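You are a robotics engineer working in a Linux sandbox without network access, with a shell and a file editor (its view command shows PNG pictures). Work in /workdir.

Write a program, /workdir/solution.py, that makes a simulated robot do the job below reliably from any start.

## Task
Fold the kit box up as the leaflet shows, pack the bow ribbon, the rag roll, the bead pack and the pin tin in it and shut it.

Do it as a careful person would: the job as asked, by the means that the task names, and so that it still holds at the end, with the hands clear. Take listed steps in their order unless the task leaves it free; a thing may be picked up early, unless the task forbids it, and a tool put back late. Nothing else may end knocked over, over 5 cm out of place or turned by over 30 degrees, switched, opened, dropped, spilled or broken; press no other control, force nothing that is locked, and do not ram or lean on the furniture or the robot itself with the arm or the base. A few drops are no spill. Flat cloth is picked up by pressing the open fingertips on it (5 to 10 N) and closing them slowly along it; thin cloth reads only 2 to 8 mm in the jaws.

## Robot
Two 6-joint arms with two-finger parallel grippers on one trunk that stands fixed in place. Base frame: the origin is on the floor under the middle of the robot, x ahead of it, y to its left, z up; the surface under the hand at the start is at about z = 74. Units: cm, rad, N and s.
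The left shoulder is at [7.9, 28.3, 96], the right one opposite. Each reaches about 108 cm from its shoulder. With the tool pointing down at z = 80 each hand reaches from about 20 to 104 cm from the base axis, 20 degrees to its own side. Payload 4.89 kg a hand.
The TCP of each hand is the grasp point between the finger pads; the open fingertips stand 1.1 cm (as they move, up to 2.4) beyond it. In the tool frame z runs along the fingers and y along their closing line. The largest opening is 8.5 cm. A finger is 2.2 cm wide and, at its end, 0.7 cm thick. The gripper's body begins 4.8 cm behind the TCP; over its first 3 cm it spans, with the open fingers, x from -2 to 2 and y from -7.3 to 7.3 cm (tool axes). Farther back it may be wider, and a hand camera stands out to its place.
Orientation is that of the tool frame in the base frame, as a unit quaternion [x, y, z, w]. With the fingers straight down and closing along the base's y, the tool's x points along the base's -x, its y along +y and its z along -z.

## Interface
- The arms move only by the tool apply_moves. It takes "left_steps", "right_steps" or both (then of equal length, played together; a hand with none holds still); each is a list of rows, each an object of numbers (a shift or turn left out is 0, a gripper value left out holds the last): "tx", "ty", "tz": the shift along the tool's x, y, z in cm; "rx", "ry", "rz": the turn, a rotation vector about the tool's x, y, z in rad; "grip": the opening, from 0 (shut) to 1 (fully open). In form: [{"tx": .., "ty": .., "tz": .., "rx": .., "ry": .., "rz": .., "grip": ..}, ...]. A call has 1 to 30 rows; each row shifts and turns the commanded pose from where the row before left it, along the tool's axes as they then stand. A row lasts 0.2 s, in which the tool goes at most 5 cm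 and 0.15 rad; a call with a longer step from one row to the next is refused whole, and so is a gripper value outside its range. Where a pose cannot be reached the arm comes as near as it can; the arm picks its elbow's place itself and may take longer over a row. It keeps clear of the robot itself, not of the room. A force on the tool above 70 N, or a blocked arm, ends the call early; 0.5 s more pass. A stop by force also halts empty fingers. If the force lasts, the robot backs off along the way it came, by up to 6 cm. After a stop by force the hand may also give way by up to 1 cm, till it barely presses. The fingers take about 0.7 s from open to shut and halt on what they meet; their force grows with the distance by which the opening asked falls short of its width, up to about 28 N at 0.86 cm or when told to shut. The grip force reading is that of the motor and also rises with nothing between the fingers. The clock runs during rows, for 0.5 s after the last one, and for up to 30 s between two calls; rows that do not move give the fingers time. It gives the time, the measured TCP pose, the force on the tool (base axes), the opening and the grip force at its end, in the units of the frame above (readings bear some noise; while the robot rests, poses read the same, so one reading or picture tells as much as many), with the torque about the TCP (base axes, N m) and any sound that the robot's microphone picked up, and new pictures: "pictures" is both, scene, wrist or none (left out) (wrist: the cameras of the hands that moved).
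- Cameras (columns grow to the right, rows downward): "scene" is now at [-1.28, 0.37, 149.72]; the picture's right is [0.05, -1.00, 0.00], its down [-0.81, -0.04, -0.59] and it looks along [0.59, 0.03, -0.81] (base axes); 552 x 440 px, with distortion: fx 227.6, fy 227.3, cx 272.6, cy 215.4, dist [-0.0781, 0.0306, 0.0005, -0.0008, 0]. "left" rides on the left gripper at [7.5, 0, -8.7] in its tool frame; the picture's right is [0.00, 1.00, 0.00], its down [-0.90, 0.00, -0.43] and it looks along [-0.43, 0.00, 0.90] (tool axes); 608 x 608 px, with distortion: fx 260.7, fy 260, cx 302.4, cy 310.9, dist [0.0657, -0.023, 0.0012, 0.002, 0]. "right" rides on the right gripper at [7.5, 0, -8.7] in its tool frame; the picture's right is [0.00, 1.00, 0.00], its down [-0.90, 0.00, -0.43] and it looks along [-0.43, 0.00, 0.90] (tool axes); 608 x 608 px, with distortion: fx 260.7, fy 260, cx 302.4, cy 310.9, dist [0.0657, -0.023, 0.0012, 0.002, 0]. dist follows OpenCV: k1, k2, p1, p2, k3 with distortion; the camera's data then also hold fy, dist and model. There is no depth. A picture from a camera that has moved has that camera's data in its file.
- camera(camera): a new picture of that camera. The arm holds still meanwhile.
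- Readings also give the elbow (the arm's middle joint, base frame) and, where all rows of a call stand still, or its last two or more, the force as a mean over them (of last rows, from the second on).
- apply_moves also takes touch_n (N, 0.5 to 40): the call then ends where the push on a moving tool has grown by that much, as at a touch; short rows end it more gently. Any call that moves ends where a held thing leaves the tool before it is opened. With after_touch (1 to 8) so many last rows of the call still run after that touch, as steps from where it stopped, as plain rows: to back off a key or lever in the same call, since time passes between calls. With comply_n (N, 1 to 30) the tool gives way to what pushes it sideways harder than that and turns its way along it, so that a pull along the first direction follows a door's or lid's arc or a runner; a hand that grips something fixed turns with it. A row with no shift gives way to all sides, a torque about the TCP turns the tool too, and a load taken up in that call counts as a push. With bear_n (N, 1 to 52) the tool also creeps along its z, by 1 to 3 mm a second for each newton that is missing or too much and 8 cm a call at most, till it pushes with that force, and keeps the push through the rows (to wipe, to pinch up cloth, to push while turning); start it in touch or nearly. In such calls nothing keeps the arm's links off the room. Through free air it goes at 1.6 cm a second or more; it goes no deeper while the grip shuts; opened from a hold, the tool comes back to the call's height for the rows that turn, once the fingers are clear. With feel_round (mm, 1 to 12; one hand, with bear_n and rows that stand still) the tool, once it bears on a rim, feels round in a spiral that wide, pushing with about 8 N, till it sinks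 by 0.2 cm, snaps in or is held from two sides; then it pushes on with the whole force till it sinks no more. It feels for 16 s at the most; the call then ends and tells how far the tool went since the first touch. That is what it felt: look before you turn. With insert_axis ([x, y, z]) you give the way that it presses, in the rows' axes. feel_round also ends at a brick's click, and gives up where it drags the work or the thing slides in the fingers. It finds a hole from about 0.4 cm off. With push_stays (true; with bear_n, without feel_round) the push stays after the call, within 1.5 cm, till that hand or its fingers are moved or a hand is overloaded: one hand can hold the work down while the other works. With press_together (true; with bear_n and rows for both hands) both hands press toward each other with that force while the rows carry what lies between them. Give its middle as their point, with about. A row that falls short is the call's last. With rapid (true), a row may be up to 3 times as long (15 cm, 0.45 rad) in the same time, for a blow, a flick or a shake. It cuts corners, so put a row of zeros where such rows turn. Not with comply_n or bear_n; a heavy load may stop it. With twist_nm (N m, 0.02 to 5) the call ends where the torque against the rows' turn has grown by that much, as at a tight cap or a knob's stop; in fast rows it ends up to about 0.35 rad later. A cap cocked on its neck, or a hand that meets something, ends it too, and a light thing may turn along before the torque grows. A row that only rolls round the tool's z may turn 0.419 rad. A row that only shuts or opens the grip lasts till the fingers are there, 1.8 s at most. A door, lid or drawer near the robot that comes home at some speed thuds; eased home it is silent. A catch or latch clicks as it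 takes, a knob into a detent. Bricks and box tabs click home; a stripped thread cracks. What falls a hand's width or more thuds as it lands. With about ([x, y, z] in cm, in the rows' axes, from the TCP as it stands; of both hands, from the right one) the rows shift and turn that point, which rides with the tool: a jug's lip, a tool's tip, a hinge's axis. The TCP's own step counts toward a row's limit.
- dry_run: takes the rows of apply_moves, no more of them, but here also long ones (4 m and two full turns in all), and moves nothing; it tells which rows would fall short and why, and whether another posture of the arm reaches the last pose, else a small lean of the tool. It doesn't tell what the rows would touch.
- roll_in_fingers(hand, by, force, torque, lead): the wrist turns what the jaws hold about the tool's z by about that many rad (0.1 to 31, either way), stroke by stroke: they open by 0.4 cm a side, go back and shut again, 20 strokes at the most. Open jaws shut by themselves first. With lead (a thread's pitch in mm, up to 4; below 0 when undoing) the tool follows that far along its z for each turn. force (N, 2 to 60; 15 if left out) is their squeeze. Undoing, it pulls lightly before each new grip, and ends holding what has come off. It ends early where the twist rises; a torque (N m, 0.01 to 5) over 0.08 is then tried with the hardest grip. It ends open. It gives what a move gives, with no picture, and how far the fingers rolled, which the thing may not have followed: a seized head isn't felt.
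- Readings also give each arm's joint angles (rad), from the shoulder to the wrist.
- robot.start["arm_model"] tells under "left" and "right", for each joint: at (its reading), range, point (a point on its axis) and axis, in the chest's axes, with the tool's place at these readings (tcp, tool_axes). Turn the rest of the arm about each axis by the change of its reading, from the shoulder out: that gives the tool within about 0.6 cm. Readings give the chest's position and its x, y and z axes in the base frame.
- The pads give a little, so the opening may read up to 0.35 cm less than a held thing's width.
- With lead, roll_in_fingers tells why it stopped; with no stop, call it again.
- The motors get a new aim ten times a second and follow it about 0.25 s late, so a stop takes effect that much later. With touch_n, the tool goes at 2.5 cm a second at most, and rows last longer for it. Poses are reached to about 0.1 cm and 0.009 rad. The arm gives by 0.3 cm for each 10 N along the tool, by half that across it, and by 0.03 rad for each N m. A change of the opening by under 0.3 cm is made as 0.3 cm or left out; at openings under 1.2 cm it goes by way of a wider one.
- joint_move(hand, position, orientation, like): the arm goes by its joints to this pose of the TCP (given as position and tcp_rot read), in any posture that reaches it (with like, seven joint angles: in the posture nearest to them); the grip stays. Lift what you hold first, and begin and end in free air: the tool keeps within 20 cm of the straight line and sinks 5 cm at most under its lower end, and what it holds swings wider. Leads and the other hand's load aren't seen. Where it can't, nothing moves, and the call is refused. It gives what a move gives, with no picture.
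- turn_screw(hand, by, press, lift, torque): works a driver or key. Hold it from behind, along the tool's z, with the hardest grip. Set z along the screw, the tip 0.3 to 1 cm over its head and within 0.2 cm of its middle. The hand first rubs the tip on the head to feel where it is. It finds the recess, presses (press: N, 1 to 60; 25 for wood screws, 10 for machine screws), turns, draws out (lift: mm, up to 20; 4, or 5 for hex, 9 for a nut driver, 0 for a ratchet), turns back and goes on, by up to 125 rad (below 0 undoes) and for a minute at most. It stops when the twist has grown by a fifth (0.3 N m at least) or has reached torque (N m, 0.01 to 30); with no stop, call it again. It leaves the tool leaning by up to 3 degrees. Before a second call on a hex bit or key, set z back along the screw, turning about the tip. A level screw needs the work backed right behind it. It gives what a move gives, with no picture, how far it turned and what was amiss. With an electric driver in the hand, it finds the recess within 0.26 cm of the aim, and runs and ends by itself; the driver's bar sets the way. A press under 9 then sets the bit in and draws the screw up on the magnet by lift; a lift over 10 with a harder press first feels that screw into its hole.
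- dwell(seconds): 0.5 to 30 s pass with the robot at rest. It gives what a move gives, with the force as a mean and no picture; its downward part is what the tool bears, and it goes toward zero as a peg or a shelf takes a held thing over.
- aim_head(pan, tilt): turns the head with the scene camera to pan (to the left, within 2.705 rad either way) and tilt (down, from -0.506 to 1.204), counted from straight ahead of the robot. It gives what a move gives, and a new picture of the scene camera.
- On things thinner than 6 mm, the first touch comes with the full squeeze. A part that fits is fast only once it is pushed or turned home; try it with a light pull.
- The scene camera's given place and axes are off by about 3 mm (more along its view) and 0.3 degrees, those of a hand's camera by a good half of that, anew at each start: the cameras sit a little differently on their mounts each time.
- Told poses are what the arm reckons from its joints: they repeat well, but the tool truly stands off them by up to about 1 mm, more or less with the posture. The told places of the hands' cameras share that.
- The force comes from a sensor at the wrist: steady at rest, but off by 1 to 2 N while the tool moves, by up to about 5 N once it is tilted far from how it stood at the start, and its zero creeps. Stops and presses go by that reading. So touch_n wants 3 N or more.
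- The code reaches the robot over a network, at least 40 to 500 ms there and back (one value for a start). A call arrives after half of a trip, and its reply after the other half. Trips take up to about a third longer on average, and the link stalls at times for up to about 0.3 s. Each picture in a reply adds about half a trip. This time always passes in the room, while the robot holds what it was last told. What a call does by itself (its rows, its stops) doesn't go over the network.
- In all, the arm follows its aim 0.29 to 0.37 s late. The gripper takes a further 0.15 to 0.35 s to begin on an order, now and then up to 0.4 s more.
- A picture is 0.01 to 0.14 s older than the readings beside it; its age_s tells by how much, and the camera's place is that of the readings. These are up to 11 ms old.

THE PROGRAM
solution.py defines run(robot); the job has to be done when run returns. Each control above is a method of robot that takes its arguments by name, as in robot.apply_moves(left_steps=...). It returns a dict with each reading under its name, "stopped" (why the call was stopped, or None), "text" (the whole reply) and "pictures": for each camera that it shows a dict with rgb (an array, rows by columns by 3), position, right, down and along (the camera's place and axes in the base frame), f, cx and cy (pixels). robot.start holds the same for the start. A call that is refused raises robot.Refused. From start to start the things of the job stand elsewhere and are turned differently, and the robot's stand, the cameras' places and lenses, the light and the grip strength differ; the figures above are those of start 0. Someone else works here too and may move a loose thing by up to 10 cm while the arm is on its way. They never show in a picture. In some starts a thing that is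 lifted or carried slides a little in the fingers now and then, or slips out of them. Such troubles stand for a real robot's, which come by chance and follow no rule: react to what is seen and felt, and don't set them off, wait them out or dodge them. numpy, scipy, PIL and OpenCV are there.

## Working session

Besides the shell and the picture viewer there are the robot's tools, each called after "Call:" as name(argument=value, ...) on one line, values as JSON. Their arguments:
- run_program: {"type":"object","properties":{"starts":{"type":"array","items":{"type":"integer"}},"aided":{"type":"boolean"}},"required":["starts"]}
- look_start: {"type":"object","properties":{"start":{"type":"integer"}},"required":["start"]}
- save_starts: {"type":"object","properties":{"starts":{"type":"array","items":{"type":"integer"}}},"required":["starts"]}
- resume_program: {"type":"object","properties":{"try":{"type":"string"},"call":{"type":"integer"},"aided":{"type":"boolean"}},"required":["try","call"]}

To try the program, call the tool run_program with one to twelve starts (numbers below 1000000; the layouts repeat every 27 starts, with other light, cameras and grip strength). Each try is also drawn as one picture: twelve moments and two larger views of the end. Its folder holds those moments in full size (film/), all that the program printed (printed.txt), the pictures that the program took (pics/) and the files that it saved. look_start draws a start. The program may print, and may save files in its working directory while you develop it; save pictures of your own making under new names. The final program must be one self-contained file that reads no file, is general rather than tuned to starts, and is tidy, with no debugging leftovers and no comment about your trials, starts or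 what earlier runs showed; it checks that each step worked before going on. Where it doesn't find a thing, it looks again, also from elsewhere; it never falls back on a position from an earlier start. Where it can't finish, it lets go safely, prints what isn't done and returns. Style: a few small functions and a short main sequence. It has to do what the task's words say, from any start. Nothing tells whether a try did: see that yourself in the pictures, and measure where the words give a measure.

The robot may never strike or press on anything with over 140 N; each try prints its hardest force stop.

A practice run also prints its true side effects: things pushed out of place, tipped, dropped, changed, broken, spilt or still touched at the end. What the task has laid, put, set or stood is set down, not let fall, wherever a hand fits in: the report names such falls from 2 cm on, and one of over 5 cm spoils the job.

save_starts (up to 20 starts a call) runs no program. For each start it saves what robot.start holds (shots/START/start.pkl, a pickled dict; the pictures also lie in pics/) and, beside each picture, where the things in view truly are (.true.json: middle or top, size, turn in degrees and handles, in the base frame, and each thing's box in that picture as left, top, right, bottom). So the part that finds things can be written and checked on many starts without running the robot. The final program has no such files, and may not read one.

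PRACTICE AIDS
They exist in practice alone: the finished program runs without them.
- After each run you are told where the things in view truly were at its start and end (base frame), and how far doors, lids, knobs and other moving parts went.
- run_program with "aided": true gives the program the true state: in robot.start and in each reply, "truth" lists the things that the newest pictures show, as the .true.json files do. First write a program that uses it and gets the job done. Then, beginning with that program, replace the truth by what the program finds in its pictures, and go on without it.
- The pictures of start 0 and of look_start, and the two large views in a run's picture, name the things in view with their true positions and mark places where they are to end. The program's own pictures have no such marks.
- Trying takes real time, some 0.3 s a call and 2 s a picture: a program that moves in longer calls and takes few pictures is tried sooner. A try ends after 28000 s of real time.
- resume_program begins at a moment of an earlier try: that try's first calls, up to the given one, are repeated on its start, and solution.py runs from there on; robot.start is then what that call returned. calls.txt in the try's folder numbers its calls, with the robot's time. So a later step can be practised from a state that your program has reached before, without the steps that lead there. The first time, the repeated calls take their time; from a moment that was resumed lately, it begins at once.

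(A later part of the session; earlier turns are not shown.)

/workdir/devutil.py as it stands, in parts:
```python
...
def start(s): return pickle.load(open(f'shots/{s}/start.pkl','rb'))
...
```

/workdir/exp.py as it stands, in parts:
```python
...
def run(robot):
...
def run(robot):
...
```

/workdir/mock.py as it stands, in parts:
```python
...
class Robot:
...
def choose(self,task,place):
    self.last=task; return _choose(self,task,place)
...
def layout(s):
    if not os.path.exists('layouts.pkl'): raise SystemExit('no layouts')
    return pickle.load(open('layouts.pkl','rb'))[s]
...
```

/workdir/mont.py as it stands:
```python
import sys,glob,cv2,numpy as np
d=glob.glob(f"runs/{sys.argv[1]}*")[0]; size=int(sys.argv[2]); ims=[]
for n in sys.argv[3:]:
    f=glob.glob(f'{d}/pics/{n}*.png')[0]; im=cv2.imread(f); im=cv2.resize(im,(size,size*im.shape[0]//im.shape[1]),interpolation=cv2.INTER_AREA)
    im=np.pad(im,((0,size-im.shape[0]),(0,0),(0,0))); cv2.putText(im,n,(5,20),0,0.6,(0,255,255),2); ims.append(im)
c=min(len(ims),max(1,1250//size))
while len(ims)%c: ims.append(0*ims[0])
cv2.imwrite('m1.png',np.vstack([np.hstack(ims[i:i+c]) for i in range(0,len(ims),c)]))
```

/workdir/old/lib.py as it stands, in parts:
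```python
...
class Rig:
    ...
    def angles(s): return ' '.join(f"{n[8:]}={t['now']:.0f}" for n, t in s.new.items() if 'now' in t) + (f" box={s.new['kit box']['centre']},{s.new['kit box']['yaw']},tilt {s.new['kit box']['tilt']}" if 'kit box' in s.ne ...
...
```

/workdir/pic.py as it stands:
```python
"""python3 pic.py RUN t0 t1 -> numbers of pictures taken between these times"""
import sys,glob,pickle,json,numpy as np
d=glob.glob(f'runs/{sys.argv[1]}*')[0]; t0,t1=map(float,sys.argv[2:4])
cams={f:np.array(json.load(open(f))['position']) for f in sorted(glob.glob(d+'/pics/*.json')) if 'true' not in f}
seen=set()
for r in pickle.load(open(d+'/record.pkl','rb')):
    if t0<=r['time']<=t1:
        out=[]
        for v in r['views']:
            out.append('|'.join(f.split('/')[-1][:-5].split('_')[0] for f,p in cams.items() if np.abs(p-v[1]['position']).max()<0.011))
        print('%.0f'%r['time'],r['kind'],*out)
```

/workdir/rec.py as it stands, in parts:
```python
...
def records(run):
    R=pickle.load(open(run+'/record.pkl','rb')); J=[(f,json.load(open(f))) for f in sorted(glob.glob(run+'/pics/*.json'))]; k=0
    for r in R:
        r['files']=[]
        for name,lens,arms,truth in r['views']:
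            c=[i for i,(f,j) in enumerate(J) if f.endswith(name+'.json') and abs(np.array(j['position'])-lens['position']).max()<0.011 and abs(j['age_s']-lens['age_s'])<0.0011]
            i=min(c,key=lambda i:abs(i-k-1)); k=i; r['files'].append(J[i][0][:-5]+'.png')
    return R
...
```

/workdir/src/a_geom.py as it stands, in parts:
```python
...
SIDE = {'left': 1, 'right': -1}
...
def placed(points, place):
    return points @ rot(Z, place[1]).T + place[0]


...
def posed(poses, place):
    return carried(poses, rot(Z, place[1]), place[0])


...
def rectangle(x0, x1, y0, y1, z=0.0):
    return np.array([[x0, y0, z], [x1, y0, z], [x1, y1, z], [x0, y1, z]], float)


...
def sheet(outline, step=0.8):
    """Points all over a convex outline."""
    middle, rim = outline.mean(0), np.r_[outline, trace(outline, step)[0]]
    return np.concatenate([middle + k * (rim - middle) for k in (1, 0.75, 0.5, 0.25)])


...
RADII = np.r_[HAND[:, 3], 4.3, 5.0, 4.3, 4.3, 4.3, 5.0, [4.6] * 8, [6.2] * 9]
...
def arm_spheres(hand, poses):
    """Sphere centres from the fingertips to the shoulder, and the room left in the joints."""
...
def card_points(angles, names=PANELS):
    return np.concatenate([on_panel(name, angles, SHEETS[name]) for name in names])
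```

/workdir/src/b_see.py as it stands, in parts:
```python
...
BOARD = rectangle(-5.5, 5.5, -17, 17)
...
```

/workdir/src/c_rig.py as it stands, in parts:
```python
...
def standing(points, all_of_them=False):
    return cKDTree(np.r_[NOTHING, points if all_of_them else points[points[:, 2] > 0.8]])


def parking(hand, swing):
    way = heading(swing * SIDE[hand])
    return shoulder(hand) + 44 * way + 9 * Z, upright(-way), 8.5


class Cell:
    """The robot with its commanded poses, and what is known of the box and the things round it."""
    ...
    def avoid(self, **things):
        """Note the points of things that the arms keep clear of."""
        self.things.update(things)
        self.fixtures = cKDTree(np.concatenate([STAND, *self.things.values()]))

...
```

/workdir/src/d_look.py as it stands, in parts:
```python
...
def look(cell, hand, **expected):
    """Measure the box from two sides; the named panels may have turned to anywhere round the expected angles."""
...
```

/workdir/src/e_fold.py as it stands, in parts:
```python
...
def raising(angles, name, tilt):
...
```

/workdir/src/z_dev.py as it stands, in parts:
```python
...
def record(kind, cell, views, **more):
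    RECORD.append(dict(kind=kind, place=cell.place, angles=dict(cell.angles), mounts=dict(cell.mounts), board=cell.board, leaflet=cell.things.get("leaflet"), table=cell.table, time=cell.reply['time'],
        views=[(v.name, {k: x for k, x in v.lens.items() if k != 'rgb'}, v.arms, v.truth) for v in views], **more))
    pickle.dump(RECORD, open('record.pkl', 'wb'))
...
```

View /workdir/m1.png

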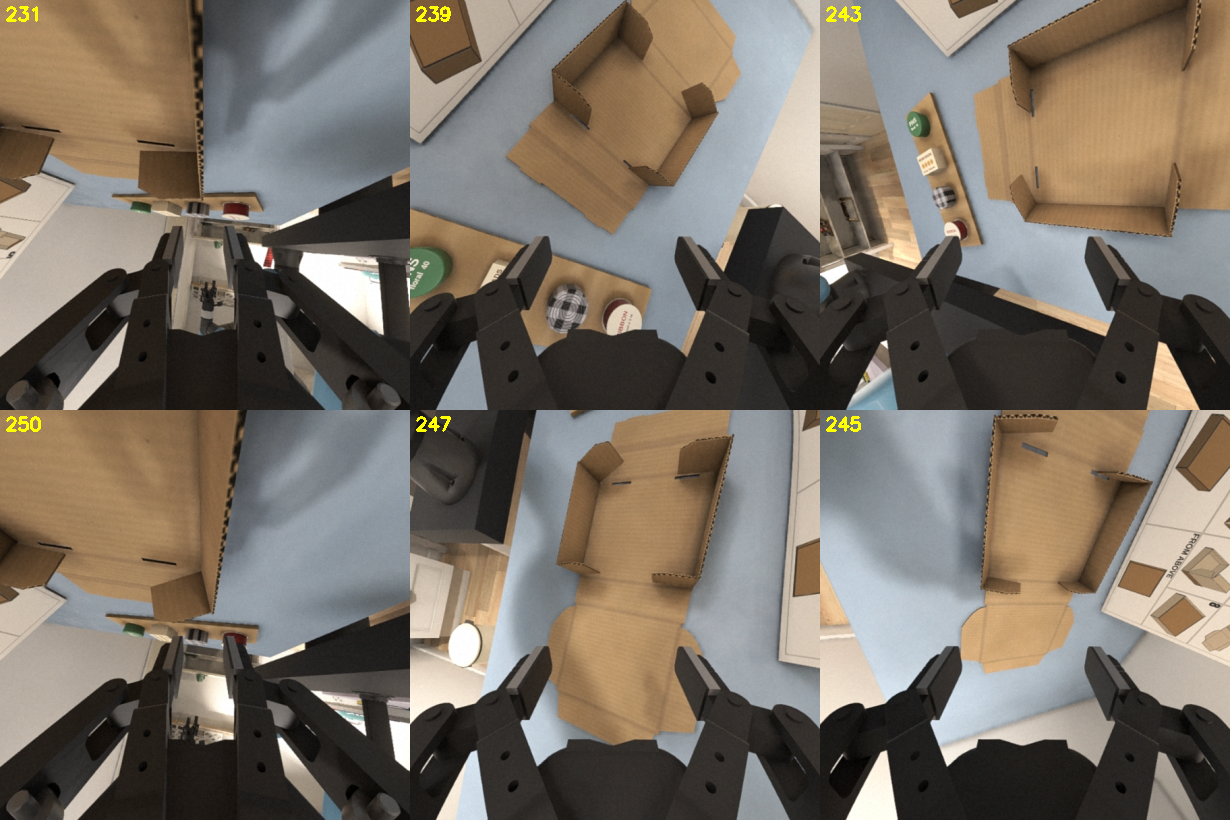

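```bash
cd /workdir && cat mock.py; tail -5 runs/084_start52/log.txt | cut -c1-250; cat runs/084_start52/printed.txt | cut -c1-400; tail -8 runs/084_start34/log.txt | cut -c1-250; tail -12 runs/084_start30/log.txt | cut -c1-200
```

```text
"""Offline walk through the whole job with a robot that follows every row."""
import sys, time, pickle, os, glob, traceback
import numpy as np
src=''.join(open(f).read() for f in sorted(glob.glob('src/[a-f]_*.py')))
exec(compile(src,'all','exec'))
from devutil import truth, start
np.set_printoptions(precision=1, suppress=True)
LOG=[]
class Robot:
    def __init__(s, st): s.start=dict(st); s.start.pop('pictures')
    def dwell(s, seconds): return s.start
def move(self, hand, poses, step=4.5, holding=False, **o):
    sp,j=arm_spheres(hand,poses); ap=apart(sp,arm_spheres(OTHER[hand],[self.aim[OTHER[hand]]])[0]).min()
    fx=(self.fixtures.query(sp[:,4:])[0]-RADII[4:]).min()
    if os.environ.get('DBG') and j.min()<-0.2: print(hand,j,wrist_roll(hand,*stack(poses)))
    if min(j.min(),ap,fx)<-0.2: LOG.append('!%s j%.1f a%.1f f%.1f'%(sys._getframe(2).f_code.co_name,j.min(),ap,fx))
    self.rows_=getattr(self,'rows_',0)+len(list(self.rows(hand,poses,step)))
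    self.aim[hand]=poses[-1]; self.reply[hand+'_finger_gap']=0.9
    f=sys._getframe(1)
    if f.f_code.co_name=='transfer':
        v=f.f_back.f_locals; self.reply[hand+'_finger_gap']=v['width']
        if o.get('touch_n')==5: self.true_goods[v['name']]=(poses[-1][0]-1.2*poses[-1][1][:,2])*[1,1,0]+74.3*Z,self.place[1]; LOG.append('%s%.1f/%.1f'%(hand[0],v['choice'].room,v['choice'].job.cost))
    return True
Cell.move=move; Cell.view=lambda self,c: None
measure=lambda cell,views,expected: True
unmoved=lambda cell,hand,least=0: True
_slide=slide
def slide(cell,step):
    LOG.append('slide%s'%step); _slide(cell,step)
_approach=approach
def approach(cell,task,*later):
    c=_approach(cell,task,*later); LOG.append('%s%.1f'%(c.hand[0],c.room)); return c
def explain(cell,task):
    for hand in task.hands:
      for h,opts,card in ((hand,task.jobs,task.untouched),(OTHER[hand],task.pins,task.card)):
        rows=[]
        for o in opts:
            P=posed(o.poses,cell.place); sp,room=cell.room(h,P,cell.place,card,task.tips); j=arm_spheres(h,P)[1]
            th=cell.fixtures.query(sp)[0]-RADII; th[:,:4]+=1
            rows.append((room.min(),room,j,th.min(1),th.argmin(1)))
        if rows: print('   ',h,'job' if opts is task.jobs else 'pin','room %s joints %s things %s %s'%max(rows,key=lambda r:r[0])[1:])
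_choose=Cell.choose
def choose(self,task,place):
    self.last=task; return _choose(self,task,place)
Cell.choose=choose
def layout(s):
    if not os.path.exists('layouts.pkl'): raise SystemExit('no layouts')
    return pickle.load(open('layouts.pkl','rb'))[s]
def note_goods(cell,view,near):
    for n,p in cell.true_goods.items():
        if norm((p[0]-near)[:2])<24: cell.goods[n]=p
    avoid_goods(cell)
def walk(s):
    L=layout(s); cell=Cell(Robot(start(s))); cell.place=L['box']; cell.table=L['table']; cell.true_goods=dict(L['goods']); cell.board=L['board']
    cell.avoid(board=placed(sheet(BOARD+0.9*Z),L['board']),leaflet=leaflet_points(L['leaflet']),goods=placed(sheet(rectangle(-3, 3, -15.5, 15.5, 3.4)), cell.board))
    steps=[(raise_sides,)]+[(fold_ear,n) for n in EARS]+[(tip_over,'front',35),(roll_in,)]+[(fold_up,n,88,146,0.5,168) for n in WINGS]+[(fold_up,'flap',58,132,0.5,0),(tip_over,'back',28),*[(pack,)]*int(os.environ.get('PACK',1)),(raise_lid,),(shut_lid,)]
    if os.environ.get('ONLY'):
        steps=steps[-3:]; cell.angles.update({**dict.fromkeys(SIDES+EARS+ROLL+WINGS,90.),'flap':71,'back':33})
    t=time.time(); LOG.clear()
    try:
        for f,*a in steps:
            LOG.append('| '+(''.join(w[0] for w in a[0].split()) if a else f.__name__[:4])+':'); f(cell,*a)
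        LOG.append('OK')
    except Failed as e: explain(cell,cell.last); LOG.append('FAILED %s in %s'%(e,[f.name for f in traceback.extract_tb(sys.exc_info()[2])][1:]))
    out=[]
    for l in LOG:
        if not out or out[-1]!=l: out.append(l)
    print(s,' '.join(out),'%.0fs %d rows'%(time.time()-t,cell.rows_),flush=True); return cell
if __name__=='__main__':
    for s in (map(int,sys.argv[1:]) if sys.argv[1:] else range(27)): walk(s)
[97] fold_up right room 0.5 cost 1.9
[118]        rs=10 moved -0.2 -0.0 -0.1 s 0.74 
[127] fold_up right room 0.7 cost 1.9
[142]    ! right travel 613 right hand out of reach, approached as far as the arm can: row 12 (row 12: the arm would meet the robot's body; short by 0.8 cm and 0.105 rad) [-1.6 -0.5 -1.5]
[142] END rs=19 cpu 8
Stopped because the right arm finds no free way. Not done: raise the sides, turn the left front ear in, turn the right front ear in, turn the left back ear in, turn the right back ear in, raise the front wall, lock the front wall, raise the left wing, raise the right wing, bend the flap, raise the back wall, pack the goods, raise the lid, shut the lid
[1749]    ! right lift_edge 1044 hardest press of base, trunk or arm so far: 37 N [ 2.3 -2.8 22.6]
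[1756]    ! right lift_edge 1045 hardest press of base, trunk or arm so far: 37 N [ 0.9 -0.3 15.6]
[1758]    ! right lift_edge 1046 hardest press of base, trunk or arm so far: 37 N [ 0.3 -0.3 -0.4]
[1761]    ! right travel 613 the right wrist leant on something, up to 54 N | hardest press of base, trunk or arm so far: 37 N | stopped in row 10 (right hand): the arm was blocked; the commanded pose is now the measured one [-0.4 -0.5 -0.5]
[1761] END fr=90 to=90 in=90 fl=12 ls=90 lw=93 lfe=90 lbe=94 rs=90 rw=94 rfe=90 rbe=95 cpu 40
[1764]    ! right stand_clear 1511 the right wrist leant on something, up to 25 N | hardest press of base, trunk or arm so far: 37 N | stopped in row 8 (right hand): the arm was blocked; the commanded pose is now the measured one [-0.3 -0.2  0.1]
[1766]    ! left stand_clear 1515 hardest press of base, trunk or arm so far: 37 N [ 0.8 -1.2  0.5]
[1773]    ! right stand_clear 1515 hardest press of base, trunk or arm so far: 37 N [-0.1  0.1  0.1]
[1592]    goods carry pac, tin, rol
[1608]    ! left transfer 1458 stopped in row 1 (left hand): the force on the tool changed by as much as was asked; the commanded pose now lies on the row's line, as far along as the tool got [1.2 0.6
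[1608] transfer left 5.2 gap 5.2 high 0.0 [-0.3 -1.3  1.5]
[1611]    goods carry rib*, rol*
[1616]    goods carry tin, pac
[1626]    ! left transfer 1456 stopped in row 9 (left hand): the held thing left the tool; the commanded pose is now the measured one [1.2 0.3 0.2]
[1626] transfer left 4.4 gap 2.9 high 8.2 [-0.6 -1.1  0.2]
[1628]    goods carry tin, pac
[1636]    goods carry tin, pac
[1654] transfer left 4.4 gap 4.3 high -0.2 [-0.4 -0.8  1.7]
[1657]    goods carry rol*, pac*
[1657] END fr=90 to=90 in=90 ba=35 fl=71 ls=90 lw=94 lfe=90 lbe=92 rs=90 rw=96 rfe=90 rbe=92 cpu 46
```

```bash
cd /workdir && grep -n "leant\|hardest" runs/084_start34/log.txt | head -3 | cut -c1-250; grep -B12 -m1 "leant\|hardest" runs/084_start34/log.txt | cut -c1-150; python3 pic.py 084_start34 1690 1770; ls runs/084_start34 runs/084_start34/film
```

```text
101:[1738]    ! right travel 613 the right wrist leant on something, up to 37 N | hardest press of base, trunk or arm so far: 37 N [ 0.5 -0.1  0.2]
102:[1742]    ! right travel 613 the right wrist leant on something, up to 37 N | hardest press of base, trunk or arm so far: 37 N [-0.4 -0.   0. ]
104:[1746]    ! right travel 613 hardest press of base, trunk or arm so far: 37 N [-0.6 -1.   0.5]
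[1588]        rw=78 moved -0.0 -0.1 0.1 s 0.77 
[1594] fold_up right room 2.5 cost 0.0
[1617]        rw=94 moved -0.4 -0.2 2.2 s 0.77 
[1628] fold_up right room 2.5 cost 0.0
[1647]        fl=-1 moved -0.2 1.4 -0.2 s 0.74 
[1651] fold_up right room 2.5 cost 0.0
[1671]        fl=1 moved -0.2 1.2 -0.1 s 0.74 
[1675] fold_up right room 2.5 cost 0.0
[1696]        fl=-0 moved -0.0 1.1 -0.1 s 0.74 
[1700] fold_up right room 2.5 cost 0.0
[1720]        fl=-1 moved -0.1 1.2 -0.1 s 0.75 
[1723] fold_up right room 2.5 cost 0.0
[1738]    ! right travel 613 the right wrist leant on something, up to 37 N | hardest press of base, trunk or arm so far: 37 N [ 0.5 -0.1  0.2]
1696 measure 572 574
1700 glance 576
1720 measure 582 584
1723 glance 586
1742 measure 591 593
1746 glance 595
runs/084_start34:
calls.txt
film
film.png
log.txt
pics
printed.txt
record.pkl
solution.py

runs/084_start34/film:
00_0s.png
01_34s.png
02_97s.png
03_158s.png
04_242s.png
05_370s.png
06_611s.png
07_841s.png
08_1058s.png
09_1243s.png
10_1544s.png
11_1774s.png
```

View /workdir/runs/084_start34/film.png

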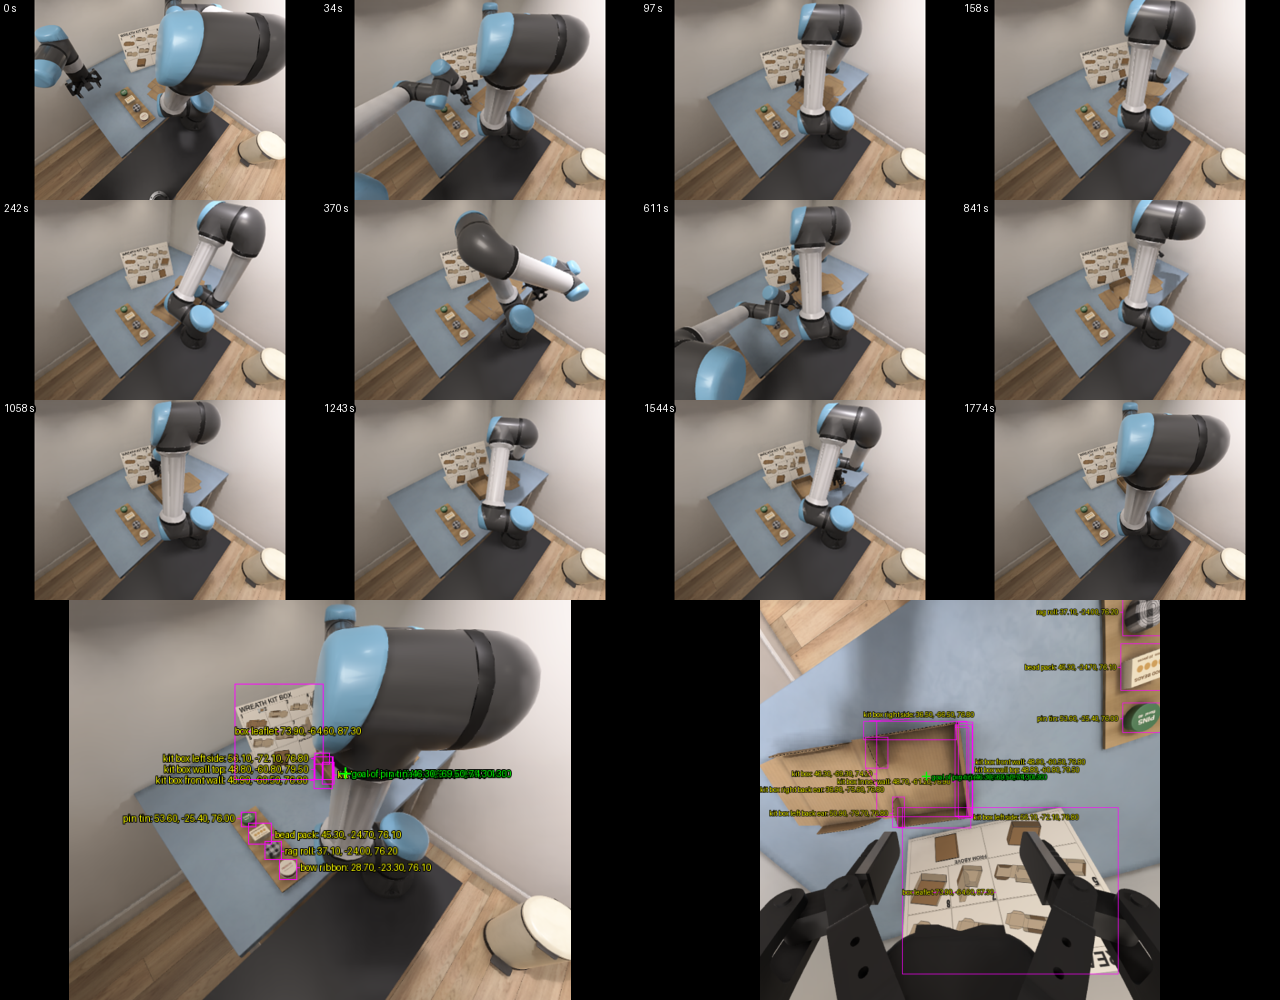

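```bash
cd /workdir && cat > t21.py <<'EOF'
from rec import *
R=records('runs/084_start34')
for r in R:
    if r['time']>1690 and r['kind']=='measure':
        for v,f in zip(r['views'],r['files']):
            a=v[2].reshape(2,-1,3)[1]; print(f[-13:],r['time'],'min y',(a[:,1]-RADII).min(),(a[:,1]-RADII).argmin(),a[(a[:,1]-RADII).argmin()],'max x',(a[:,0]+RADII).max(), 'leaf',(cKDTree(r['leaflet']).query(a)[0]-RADII).min())
print(R[-1]['table'][:,:2].T)
L=pickle.load(open('layouts.pkl','rb'))
print(L[7].keys(), L[7]['table'], L[7]['leaflet'])
print(json.load(open('shots/7/pics/000_scene.true.json')) if os.path.exists('shots/7/pics/000_scene.true.json') else os.listdir('shots/7/pics'))
EOF
python3 t21.py | cut -c1-1500; python3 mont.py 084_start34 620 591 593
```

```text
572_right.png 1696.4 min y -122.89612668440151 20 [  21.56 -118.8   115.8 ] max x 36.57530705655308 leaf 34.44246398390909
574_right.png 1696.4 min y -91.59123315005519 0 [ 33.8  -90.79  94.16] max x 45.29606376113153 leaf 19.297254966380393
582_right.png 1719.5 min y -123.84517118309583 20 [  21.23 -119.75  115.96] max x 36.234792746787384 leaf 35.26917984402306
584_right.png 1719.5 min y -92.7277390806698 0 [ 33.43 -91.93  94.17] max x 44.85988909868568 leaf 19.59772116656822
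591_right.png 1742.5 min y -124.76210975373279 20 [  21.06 -120.66  116.03] max x 36.06247390695062 leaf 35.890633359253584
593_right.png 1742.5 min y -93.86374971184657 0 [ 33.11 -93.06  94.21] max x 44.61511223300816 leaf 19.75444665826977
[[  19.   20.   69.   75.   83.   86.   99.  100.  100.   99.   98.   93.   20.   19.]
 [ -13. -124. -124. -121. -116. -113.  -54.  -43.  -41.    1.    2.    2.    1.   -1.]]
dict_keys(['box', 'board', 'leaflet', 'table', 'goods']) [[  19. -129.    0.]
 [  94. -129.    0.]
 [  94.    1.    0.]
 [  19.    1.    0.]] (array([ 62., -63.,  74.]), -105)
{'time_s': 0.0, 'things': [{'name': 'kit box', 'centre': [34.6, -58.5, 74.1], 'size': [20.3, 18.3, 0.3], 'yaw': -174.0, 'tilt': 0, 'foot_top_z': [74.0, 74.3], 'box': [271, 159, 320, 213]}, {'name': 'bow ribbon', 'centre': [28.7, -23.3, 76.1], 'size': [5.4, 5.4, 2.5], 'yaw': -95.0, 'tilt': 0, 'foot_top_z': [74.9, 77.4], 'box': [231, 251, 252, 273]}, {'name': 'kit box inside', 'top': [34.6, -58.6, 74.3], 'size': [17.6, 14.6], 'yaw': -174.0}, {'name': 'rag roll', 'centre': [37.1, -24.0, 76.2], 'size': [5.2, 5.2, 2.6], 'yaw': -95.0, 'tilt': 0, 'foot_top_z': [74.9, 77.5], 'box': [215, 231, 235, 251]}, {'name': 'bead pack', 'centre': [45.3, -24.7, 76.1], 'size': [6.0, 4.4, 2.4], 'yaw': -95.0, 'tilt': 0, 'foot_top_z': [74.9, 77.3], 'box': [197, 210, 223, 234]}, {'name': 'pin tin', 'centre': [53.6, -25.4, 76.0], 'size': [5.0, 5.0, 2.2], 'yaw': -95.0, 'tilt': 0, 'foot_top_z': [74.9, 77.1], 'box': [187, 197, 205, 214]}, {'name': 'kit box left front ear', 'centre': [46.2, -45.5, 74.1], 'handles': [[45.0, -43.4, 74.1]], 'moves': 'turns', 'axis': [1.0, 0.1, 0.0], 'pivot': [46.6, -48.4, 74.1], 'now': -0.0, 'shut_open': [90.0, 0.0], 'box': [250, 180, 271, 197]}, {'name': 'kit box front wall', 'centre': [33.5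, -46.7, 74.1], 'moves': 'turns', 'axis': [1.0, 0.1, 0.0], 'pivot': [33.7, -49.3, 74.1], 'now': -0.0, 'shut_open': [90.0, 0.0], 'box': [260, 188, 309, 221]}, {'name': 'kit box wall top', 'centre': [33.2, -43.7, 74.1], 'moves': 'turns', 'axis': [1.0, 0.1, 0.0], 'pivot': [33.2, -44.1, 74.1
```

View /workdir/m1.png

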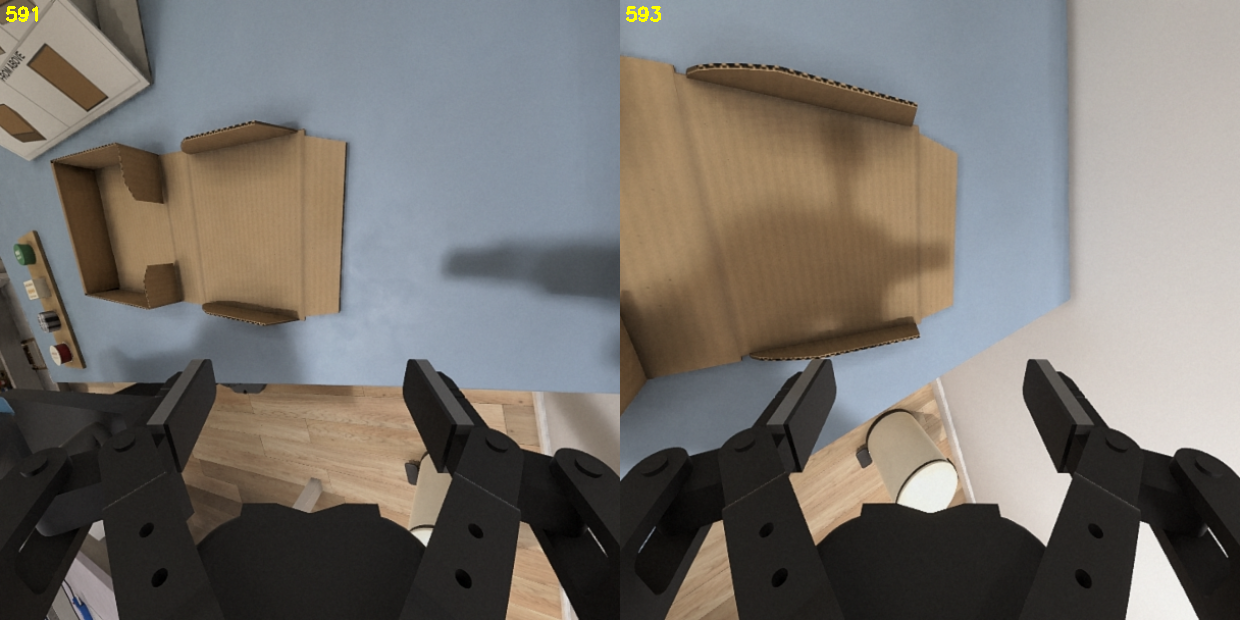

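```bash
cd /workdir && python3 - <<'EOF'
import pickle,numpy as np,cv2
np.set_printoptions(precision=0,suppress=True,linewidth=200)
L=pickle.load(open('layouts.pkl','rb'))
for s in range(27): print(s,L[s]['table'][:,:2].ravel(),'box',L[s]['box'][0][:2],round(L[s]['box'][1]),'leaf',L[s]['leaflet'][0][:2],L[s]['leaflet'][1])
ims=[]
for s in (0,2,3,8,19,22,1,4,5,6,7,9):
    im=cv2.resize(cv2.imread(f'shots/{s}/pics/000_scene.png'),(320,255),interpolation=cv2.INTER_AREA); cv2.putText(im,str(s),(5,20),0,0.7,(0,255,255),2); ims.append(im)
cv2.imwrite('m1.png',np.vstack([np.hstack(ims[i:i+4]) for i in (0,4,8)]))
EOF
```

```text
0 [111. -77. 164. -24.  73.  68.  19.  14.] box [75. -7.] -140 leaf [95.  5.] -57
1 [  29. -124.  104. -124.  104.    6.   29.    6.] box [ 47. -51.] 170 leaf [ 70. -52.] -96
2 [111. -85. 164. -32.  72.  60.  19.   7.] box [ 72. -26.] -124 leaf [94. -4.] -57
3 [111. -77. 164. -24.  73.  68.  20.  15.] box [ 76. -17.] -137 leaf [91. 10.] -54
4 [  24. -124.   99. -124.   99.    6.   24.    6.] box [ 40. -56.] 175 leaf [ 72. -57.] -84
5 [  19. -124.   94. -124.   94.    6.   19.    6.] box [ 35. -53.] -171 leaf [ 64. -53.] -99
6 [  24. -129.   99. -129.   99.    1.   24.    1.] box [ 44. -53.] 157 leaf [ 65. -61.] -90
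7 [  19. -129.   94. -129.   94.    1.   19.    1.] box [ 35. -58.] -174 leaf [ 62. -63.] -105
8 [111. -90. 164. -37.  73.  55.  19.   2.] box [ 70. -24.] -154 leaf [102. -22.] -36
9 [  20. -124.   95. -124.   95.    6.   20.    6.] box [ 34. -54.] -174 leaf [ 66. -49.] -75
10 [112. -70. 165. -17.  73.  75.  20.  22.] box [72. -8.] -132 leaf [98.  3.] -39
11 [  20. -129.   95. -129.   95.    1.   20.    1.] box [ 37. -53.] -172 leaf [ 68. -55.] -93
12 [111. -63. 164. -10.  72.  82.  19.  29.] box [69.  6.] -160 leaf [94. 13.] -69
13 [111. -71. 164. -18.  72.  74.  19.  21.] box [74. -5.] -125 leaf [99.  0.] -39
14 [111. -71. 164. -18.  72.  74.  19.  21.] box [ 69. -10.] -134 leaf [98.  2.] -39
15 [112. -84. 165. -31.  73.  61.  20.   8.] box [ 78. -15.] -146 leaf [96.  0.] -63
16 [  19. -123.   94. -123.   94.    7.   19.    7.] box [ 34. -50.] 176 leaf [ 65. -45.] -90
17 [112. -84. 165. -31.  74.  61.  20.   8.] box [ 76. -23.] -141 leaf [ 98. -15.] -51
18 [  19. -133.   94. -133.   94.   -3.   19.   -3.] box [ 39. -65.] 172 leaf [ 61. -67.] -102
19 [119. -84. 172. -31.  80.  61.  27.   8.] box [ 82. -26.] -148 leaf [112.  -8.] -24
20 [  19. -128.   94. -128.   94.    2.   19.    2.] box [ 34. -62.] -179 leaf [ 58. -68.] -87
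21 [  20. -129.   95. -129.   95.    1.   20.    1.] box [ 45. -60.] -157 leaf [ 70. -50.] -87
22 [114. -68. 167. -15.  76.  77.  23.  24.] box [77. -4.] -175 leaf [98.  2.] -75
23 [  24. -129.   99. -129.   99.    1.   24.    1.] box [ 45. -61.] 155 leaf [ 67. -62.] -102
24 [  25. -129.  100. -129.  100.    1.   25.    1.] box [ 47. -55.] -151 leaf [ 77. -42.] -102
25 [  19. -129.   94. -129.   94.    1.   19.    1.] box [ 36. -55.] 158 leaf [ 64. -64.] -90
26 [  20. -129.   95. -129.   95.    1.   20.    1.] box [ 36. -56.] -161 leaf [ 62. -63.] -84
```

View /workdir/m1.png

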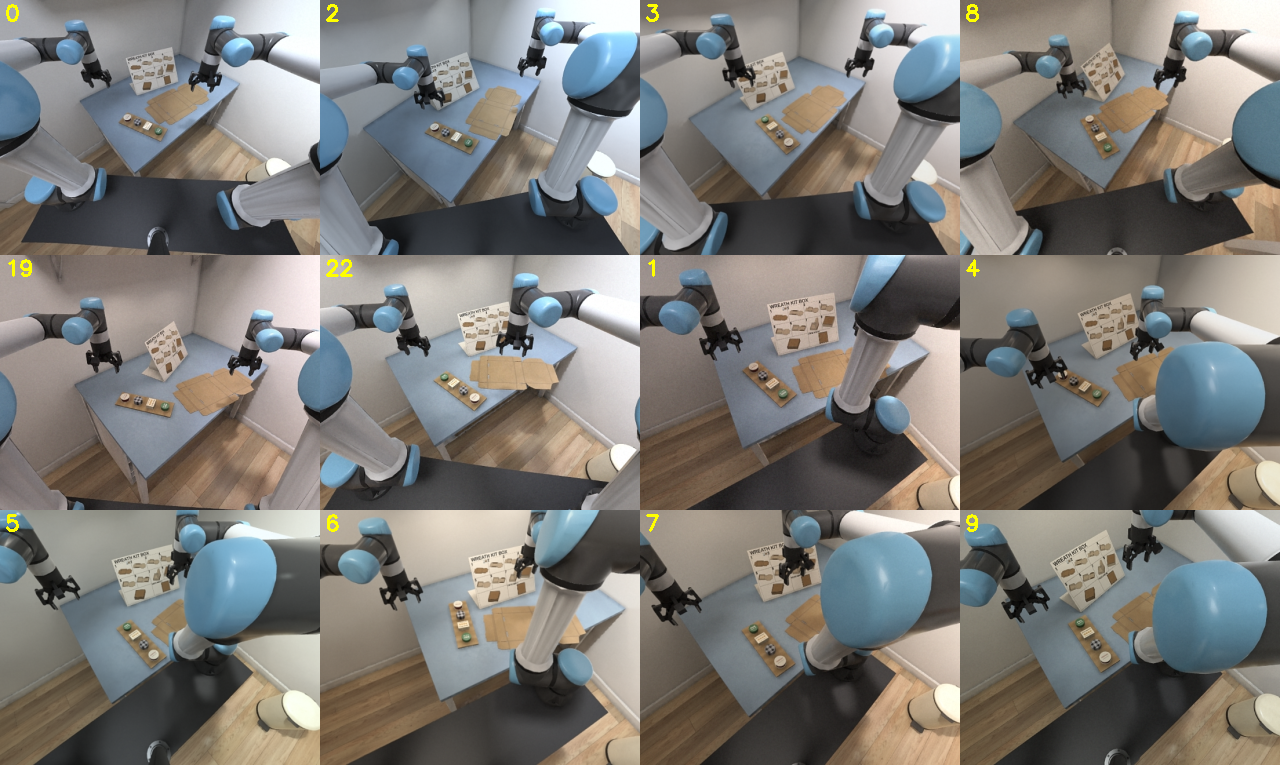

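```bash
cd /workdir && cat > replay.py <<'EOF'
"""Cell from a record, with the mock robot."""
import os,sys
from mock import *
import mock
def from_record(run, k=-1, kind='measure'):
    R=pickle.load(open(f'runs/{run}/record.pkl','rb')); r=[r for r in R if r['kind']==kind][k]; s=int(run.split('start')[1])%27
    cell=Cell(Robot(start(s))); cell.place,cell.angles,cell.board,cell.table=r['place'],dict(r['angles']),r['board'],r['table']
    if r['true'][0]: cell.place=r['true'][0]
    cell.angles.update(r['true'][1]); cell.true_goods=dict(layout(s)['goods'])
    cell.avoid(board=placed(sheet(BOARD+0.9*Z),cell.board),leaflet=r['leaflet'],goods=placed(sheet(rectangle(-3, 3, -15.5, 15.5, 3.4)), cell.board))
    if hasattr(cell,'walls'): cell.walls=far_edges(cell.table)
    for h in SIDE: cell.aim[h]=parking(h,55)
    return cell,R
EOF
cat > t22.py <<'EOF'
from replay import *
cell,R=from_record('084_start52')
print(cell.place,{k:round(v) for k,v in cell.angles.items() if abs(v)>2})
for r in R[-4:]:
    for v in r['views']:
        a=v[2].reshape(2,-1,3)[1]; print(r['kind'],r['time'],'tip',a[0],'cam',a[13],'flange',a[20],'wrist',a[21:27].ravel())
task=raising(cell.angles,'right side',149); c=cell.choose(task,cell.place); print(c.room,c.hand); cell.aim['right']=posed(c.job.poses[:1],cell.place)[0]
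_r=Cell.route
def route(self,hand,goal,load=0):
    p=_r(self,hand,goal,load)
    if p:
        sp,room=self.room(hand,p,self.place,standing(card_points(self.angles))); j=arm_spheres(hand,p)[1]
        for k in range(len(p)): print(k,p[k][0],'cam',sp[k,13],'fl',sp[k,20],'w1',sp[k,22],'w2',sp[k,26],'%.1f %.1f'%(room[k],j[k]))
    return p
Cell.route=route
look(cell,'right',**{'right side':19})
EOF
python3 t22.py | cut -c1-200 | head -40
```

```text
(array([ 40.1, -59.2,  74. ]), np.float64(156.9927608879002)) {'right side': 9}
measure 87.5 tip [ 43.4 -69.1  94. ] cam [ 33.3 -75.3 101.5] flange [ 40.3 -87.2 115.6] wrist [ 38.1 -80.  115.4  35.7 -74.7 118.4  34.4 -78.3 117.   30.3 -80.1 117.
  26.2 -82.  117.   22.6 -83.7 117. ]
measure 87.5 tip [ 51.1 -50.3  89.5] cam [ 45.3 -46.  101.6] flange [ 58.6 -42.7 115.8] wrist [ 51.3 -42.3 113.9  45.3 -40.4 115.3  47.3 -43.9 114.6  45.9 -48.1 114.6
  44.5 -52.4 114.6  43.3 -56.2 114.6]
glance 96.8 tip [ 23.9 -55.1  82.5] cam [ 23.2 -67.7  88.5] flange [ 22.8 -67.  108.2] wrist [ 22.5 -59.6 106.9  21.5 -53.5 109.1  19.3 -56.8 108.1  14.9 -57.5 108.1
  10.4 -58.2 108.1   6.5 -58.9 108.1]
measure 118.4 tip [ 30.6 -50.2  95.8] cam [ 20.  -50.7 105. ] flange [ 25.9 -53.1 123.7] wrist [ 23.5 -47.4 119.3  20.7 -41.6 118.7  19.6 -45.5 119.   15.5 -47.4 119.
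  11.4 -49.4 119.    7.8 -51.1 119. ]
measure 118.4 tip [ 44.3 -56.1  89.1] cam [ 42.1 -60.1 102.4] flange [ 58.4 -67.1 111.1] wrist [ 52.3 -62.8 112.   48.3 -59.5 116.   48.4 -63.1 114.2  45.5 -66.6 114.2
  42.7 -70.1 114.2  40.1 -73.2 114.2]
glance 127.0 tip [ 24.2 -55.1  82.5] cam [ 23.5 -67.8  88.6] flange [ 23.  -67.  108.3] wrist [ 22.7 -59.6 107.   21.6 -53.5 109.1  19.4 -56.8 108.1  15.  -57.6 108.1
  10.6 -58.3 108.1   6.6 -59.  108.1]
0.5246009187071685 right
0 [ 28.4 -56.3  82.2] cam [ 22.8 -67.2  89.3] fl [ 23.1 -66.4 109. ] w1 [ 21.6 -52.9 109.6] w2 [  6.6 -58.5 108.7] 3.7 3.7
1 [ 28.5 -56.3  82.9] cam [ 22.3 -66.6  90.2] fl [ 23.2 -65.7 109.9] w1 [ 21.6 -52.3 110.2] w2 [  6.7 -58.1 109.3] 3.7 3.7
2 [ 28.5 -56.2  83.5] cam [ 21.8 -66.   91.1] fl [ 23.4 -65.1 110.7] w1 [ 21.6 -51.7 110.8] w2 [  6.8 -57.6 109.9] 3.8 3.8
3 [ 28.5 -56.1  84.2] cam [ 21.4 -65.4  92. ] fl [ 23.6 -64.5 111.6] w1 [ 21.6 -51.1 111.3] w2 [  6.9 -57.2 110.5] 3.9 3.9
4 [ 28.6 -56.   84.8] cam [ 20.9 -64.7  92.9] fl [ 23.8 -63.9 112.4] w1 [ 21.6 -50.5 111.8] w2 [  6.9 -56.8 111.1] 4.1 4.1
5 [ 28.6 -55.9  85.5] cam [ 20.6 -64.   93.8] fl [ 23.9 -63.2 113.2] w1 [ 21.6 -49.9 112.4] w2 [  7.  -56.4 111.7] 4.2 4.2
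6 [ 28.6 -55.8  86.1] cam [ 20.2 -63.2  94.7] fl [ 24.1 -62.6 114. ] w1 [ 21.6 -49.3 112.9] w2 [  7.1 -55.9 112.3] 4.4 4.4
7 [ 28.7 -55.7  86.8] cam [ 19.9 -62.4  95.6] fl [ 24.2 -61.9 114.8] w1 [ 21.6 -48.7 113.4] w2 [  7.2 -55.5 112.9] 4.5 4.5
8 [ 28.7 -55.6  87.4] cam [ 19.7 -61.6  96.5] fl [ 24.4 -61.3 115.6] w1 [ 21.6 -48.1 113.9] w2 [  7.2 -55.2 113.4] 4.7 4.7
9 [ 28.8 -55.6  88. ] cam [ 19.5 -60.8  97.3] fl [ 24.6 -60.6 116.4] w1 [ 21.5 -47.6 114.4] w2 [  7.3 -54.8 114. ] 5.0 5.0
10 [ 28.8 -55.5  88.7] cam [ 19.3 -59.9  98.2] fl [ 24.7 -60.  117.1] w1 [ 21.5 -47.  114.8] w2 [  7.3 -54.4 114.5] 5.2 5.2
11 [ 28.8 -55.4  89.3] cam [ 19.2 -59.   99. ] fl [ 24.9 -59.3 117.9] w1 [ 21.5 -46.4 115.3] w2 [  7.4 -54.  115. ] 5.4 5.4
12 [ 28.9 -55.3  90. ] cam [ 19.1 -58.1  99.8] fl [ 25.  -58.6 118.6] w1 [ 21.4 -45.9 115.7] w2 [  7.5 -53.7 115.5] 5.4 5.4
13 [ 28.9 -55.2  90.6] cam [ 19.1 -57.2 100.6] fl [ 25.2 -57.9 119.3] w1 [ 21.4 -45.3 116.2] w2 [  7.5 -53.4 116.1] 5.1 5.1
14 [ 28.9 -55.1  91.3] cam [ 19.1 -56.2 101.3] fl [ 25.3 -57.3 120. ] w1 [ 21.3 -44.8 116.6] w2 [  7.6 -53.  116.6] 4.8 4.8
15 [ 29.  -55.   91.9] cam [ 19.2 -55.3 102.1] fl [ 25.5 -56.6 120.7] w1 [ 21.2 -44.3 117.1] w2 [  7.7 -52.7 117. ] 4.6 4.6
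16 [ 29.  -54.9  92.5] cam [ 19.3 -54.4 102.8] fl [ 25.6 -55.9 121.4] w1 [ 21.2 -43.8 117.5] w2 [  7.7 -52.4 117.5] 4.3 4.3
17 [ 29.  -54.8  93.2] cam [ 19.4 -53.5 103.5] fl [ 25.7 -55.3 122.1] w1 [ 21.1 -43.3 117.9] w2 [  7.8 -52.1 118. ] 4.1 4.1
18 [ 29.1 -54.8  93.8] cam [ 19.7 -52.6 104.1] fl [ 25.9 -54.6 122.7] w1 [ 21.  -42.8 118.3] w2 [  7.9 -51.9 118.5] 3.9 3.9
19 [ 29.1 -54.7  94.5] cam [ 19.9 -51.7 104.8] fl [ 26.  -54.  123.4] w1 [ 20.9 -42.3 118.7] w2 [  7.9 -51.6 118.9] 3.7 3.7
20 [ 29.1 -54.6  95.1] cam [ 20.2 -50.8 105.4] fl [ 26.1 -53.3 124. ] w1 [ 20.8 -41.8 119.1] w2 [  8.  -51.4 119.4] 3.5 3.5
21 [ 29.1 -54.6  95.1] cam [ 20.2 -50.8 105.4] fl [ 26.1 -53.3 124. ] w1 [ 20.8 -41.8 119.1] w2 [  8.  -51.4 119.4] 3.5 3.5
0 [ 30.3 -55.1  94.5] cam [ 21.9 -51.9 105.4] fl [ 29.  -54.6 123.6] w1 [ 22.5 -43.5 119.3] w2 [ 10.6 -54.1 119.4] 6.4 6.4
1 [ 31.4 -55.6  93.9] cam [ 23.6 -52.9 105.4] fl [ 32. -56. 123.] w1 [ 24.5 -45.2 119.5] w2 [ 13.3 -56.6 119.4] 9.4 9.4
2 [ 32.6 -56.2  93.4] cam [ 25.5 -53.9 105.4] fl [ 35.  -57.4 122.3] w1 [ 26.8 -47.  119.6] w2 [ 16.2 -58.9 119.4] 12.2 12.2
3 [ 33.8 -56.7  92.8] cam [ 27.5 -54.8 105.3] fl [ 38.1 -58.7 121.5] w1 [ 29.2 -48.7 119.7] w2 [ 19.2 -61.1 119.2] 13.8 13.8
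```

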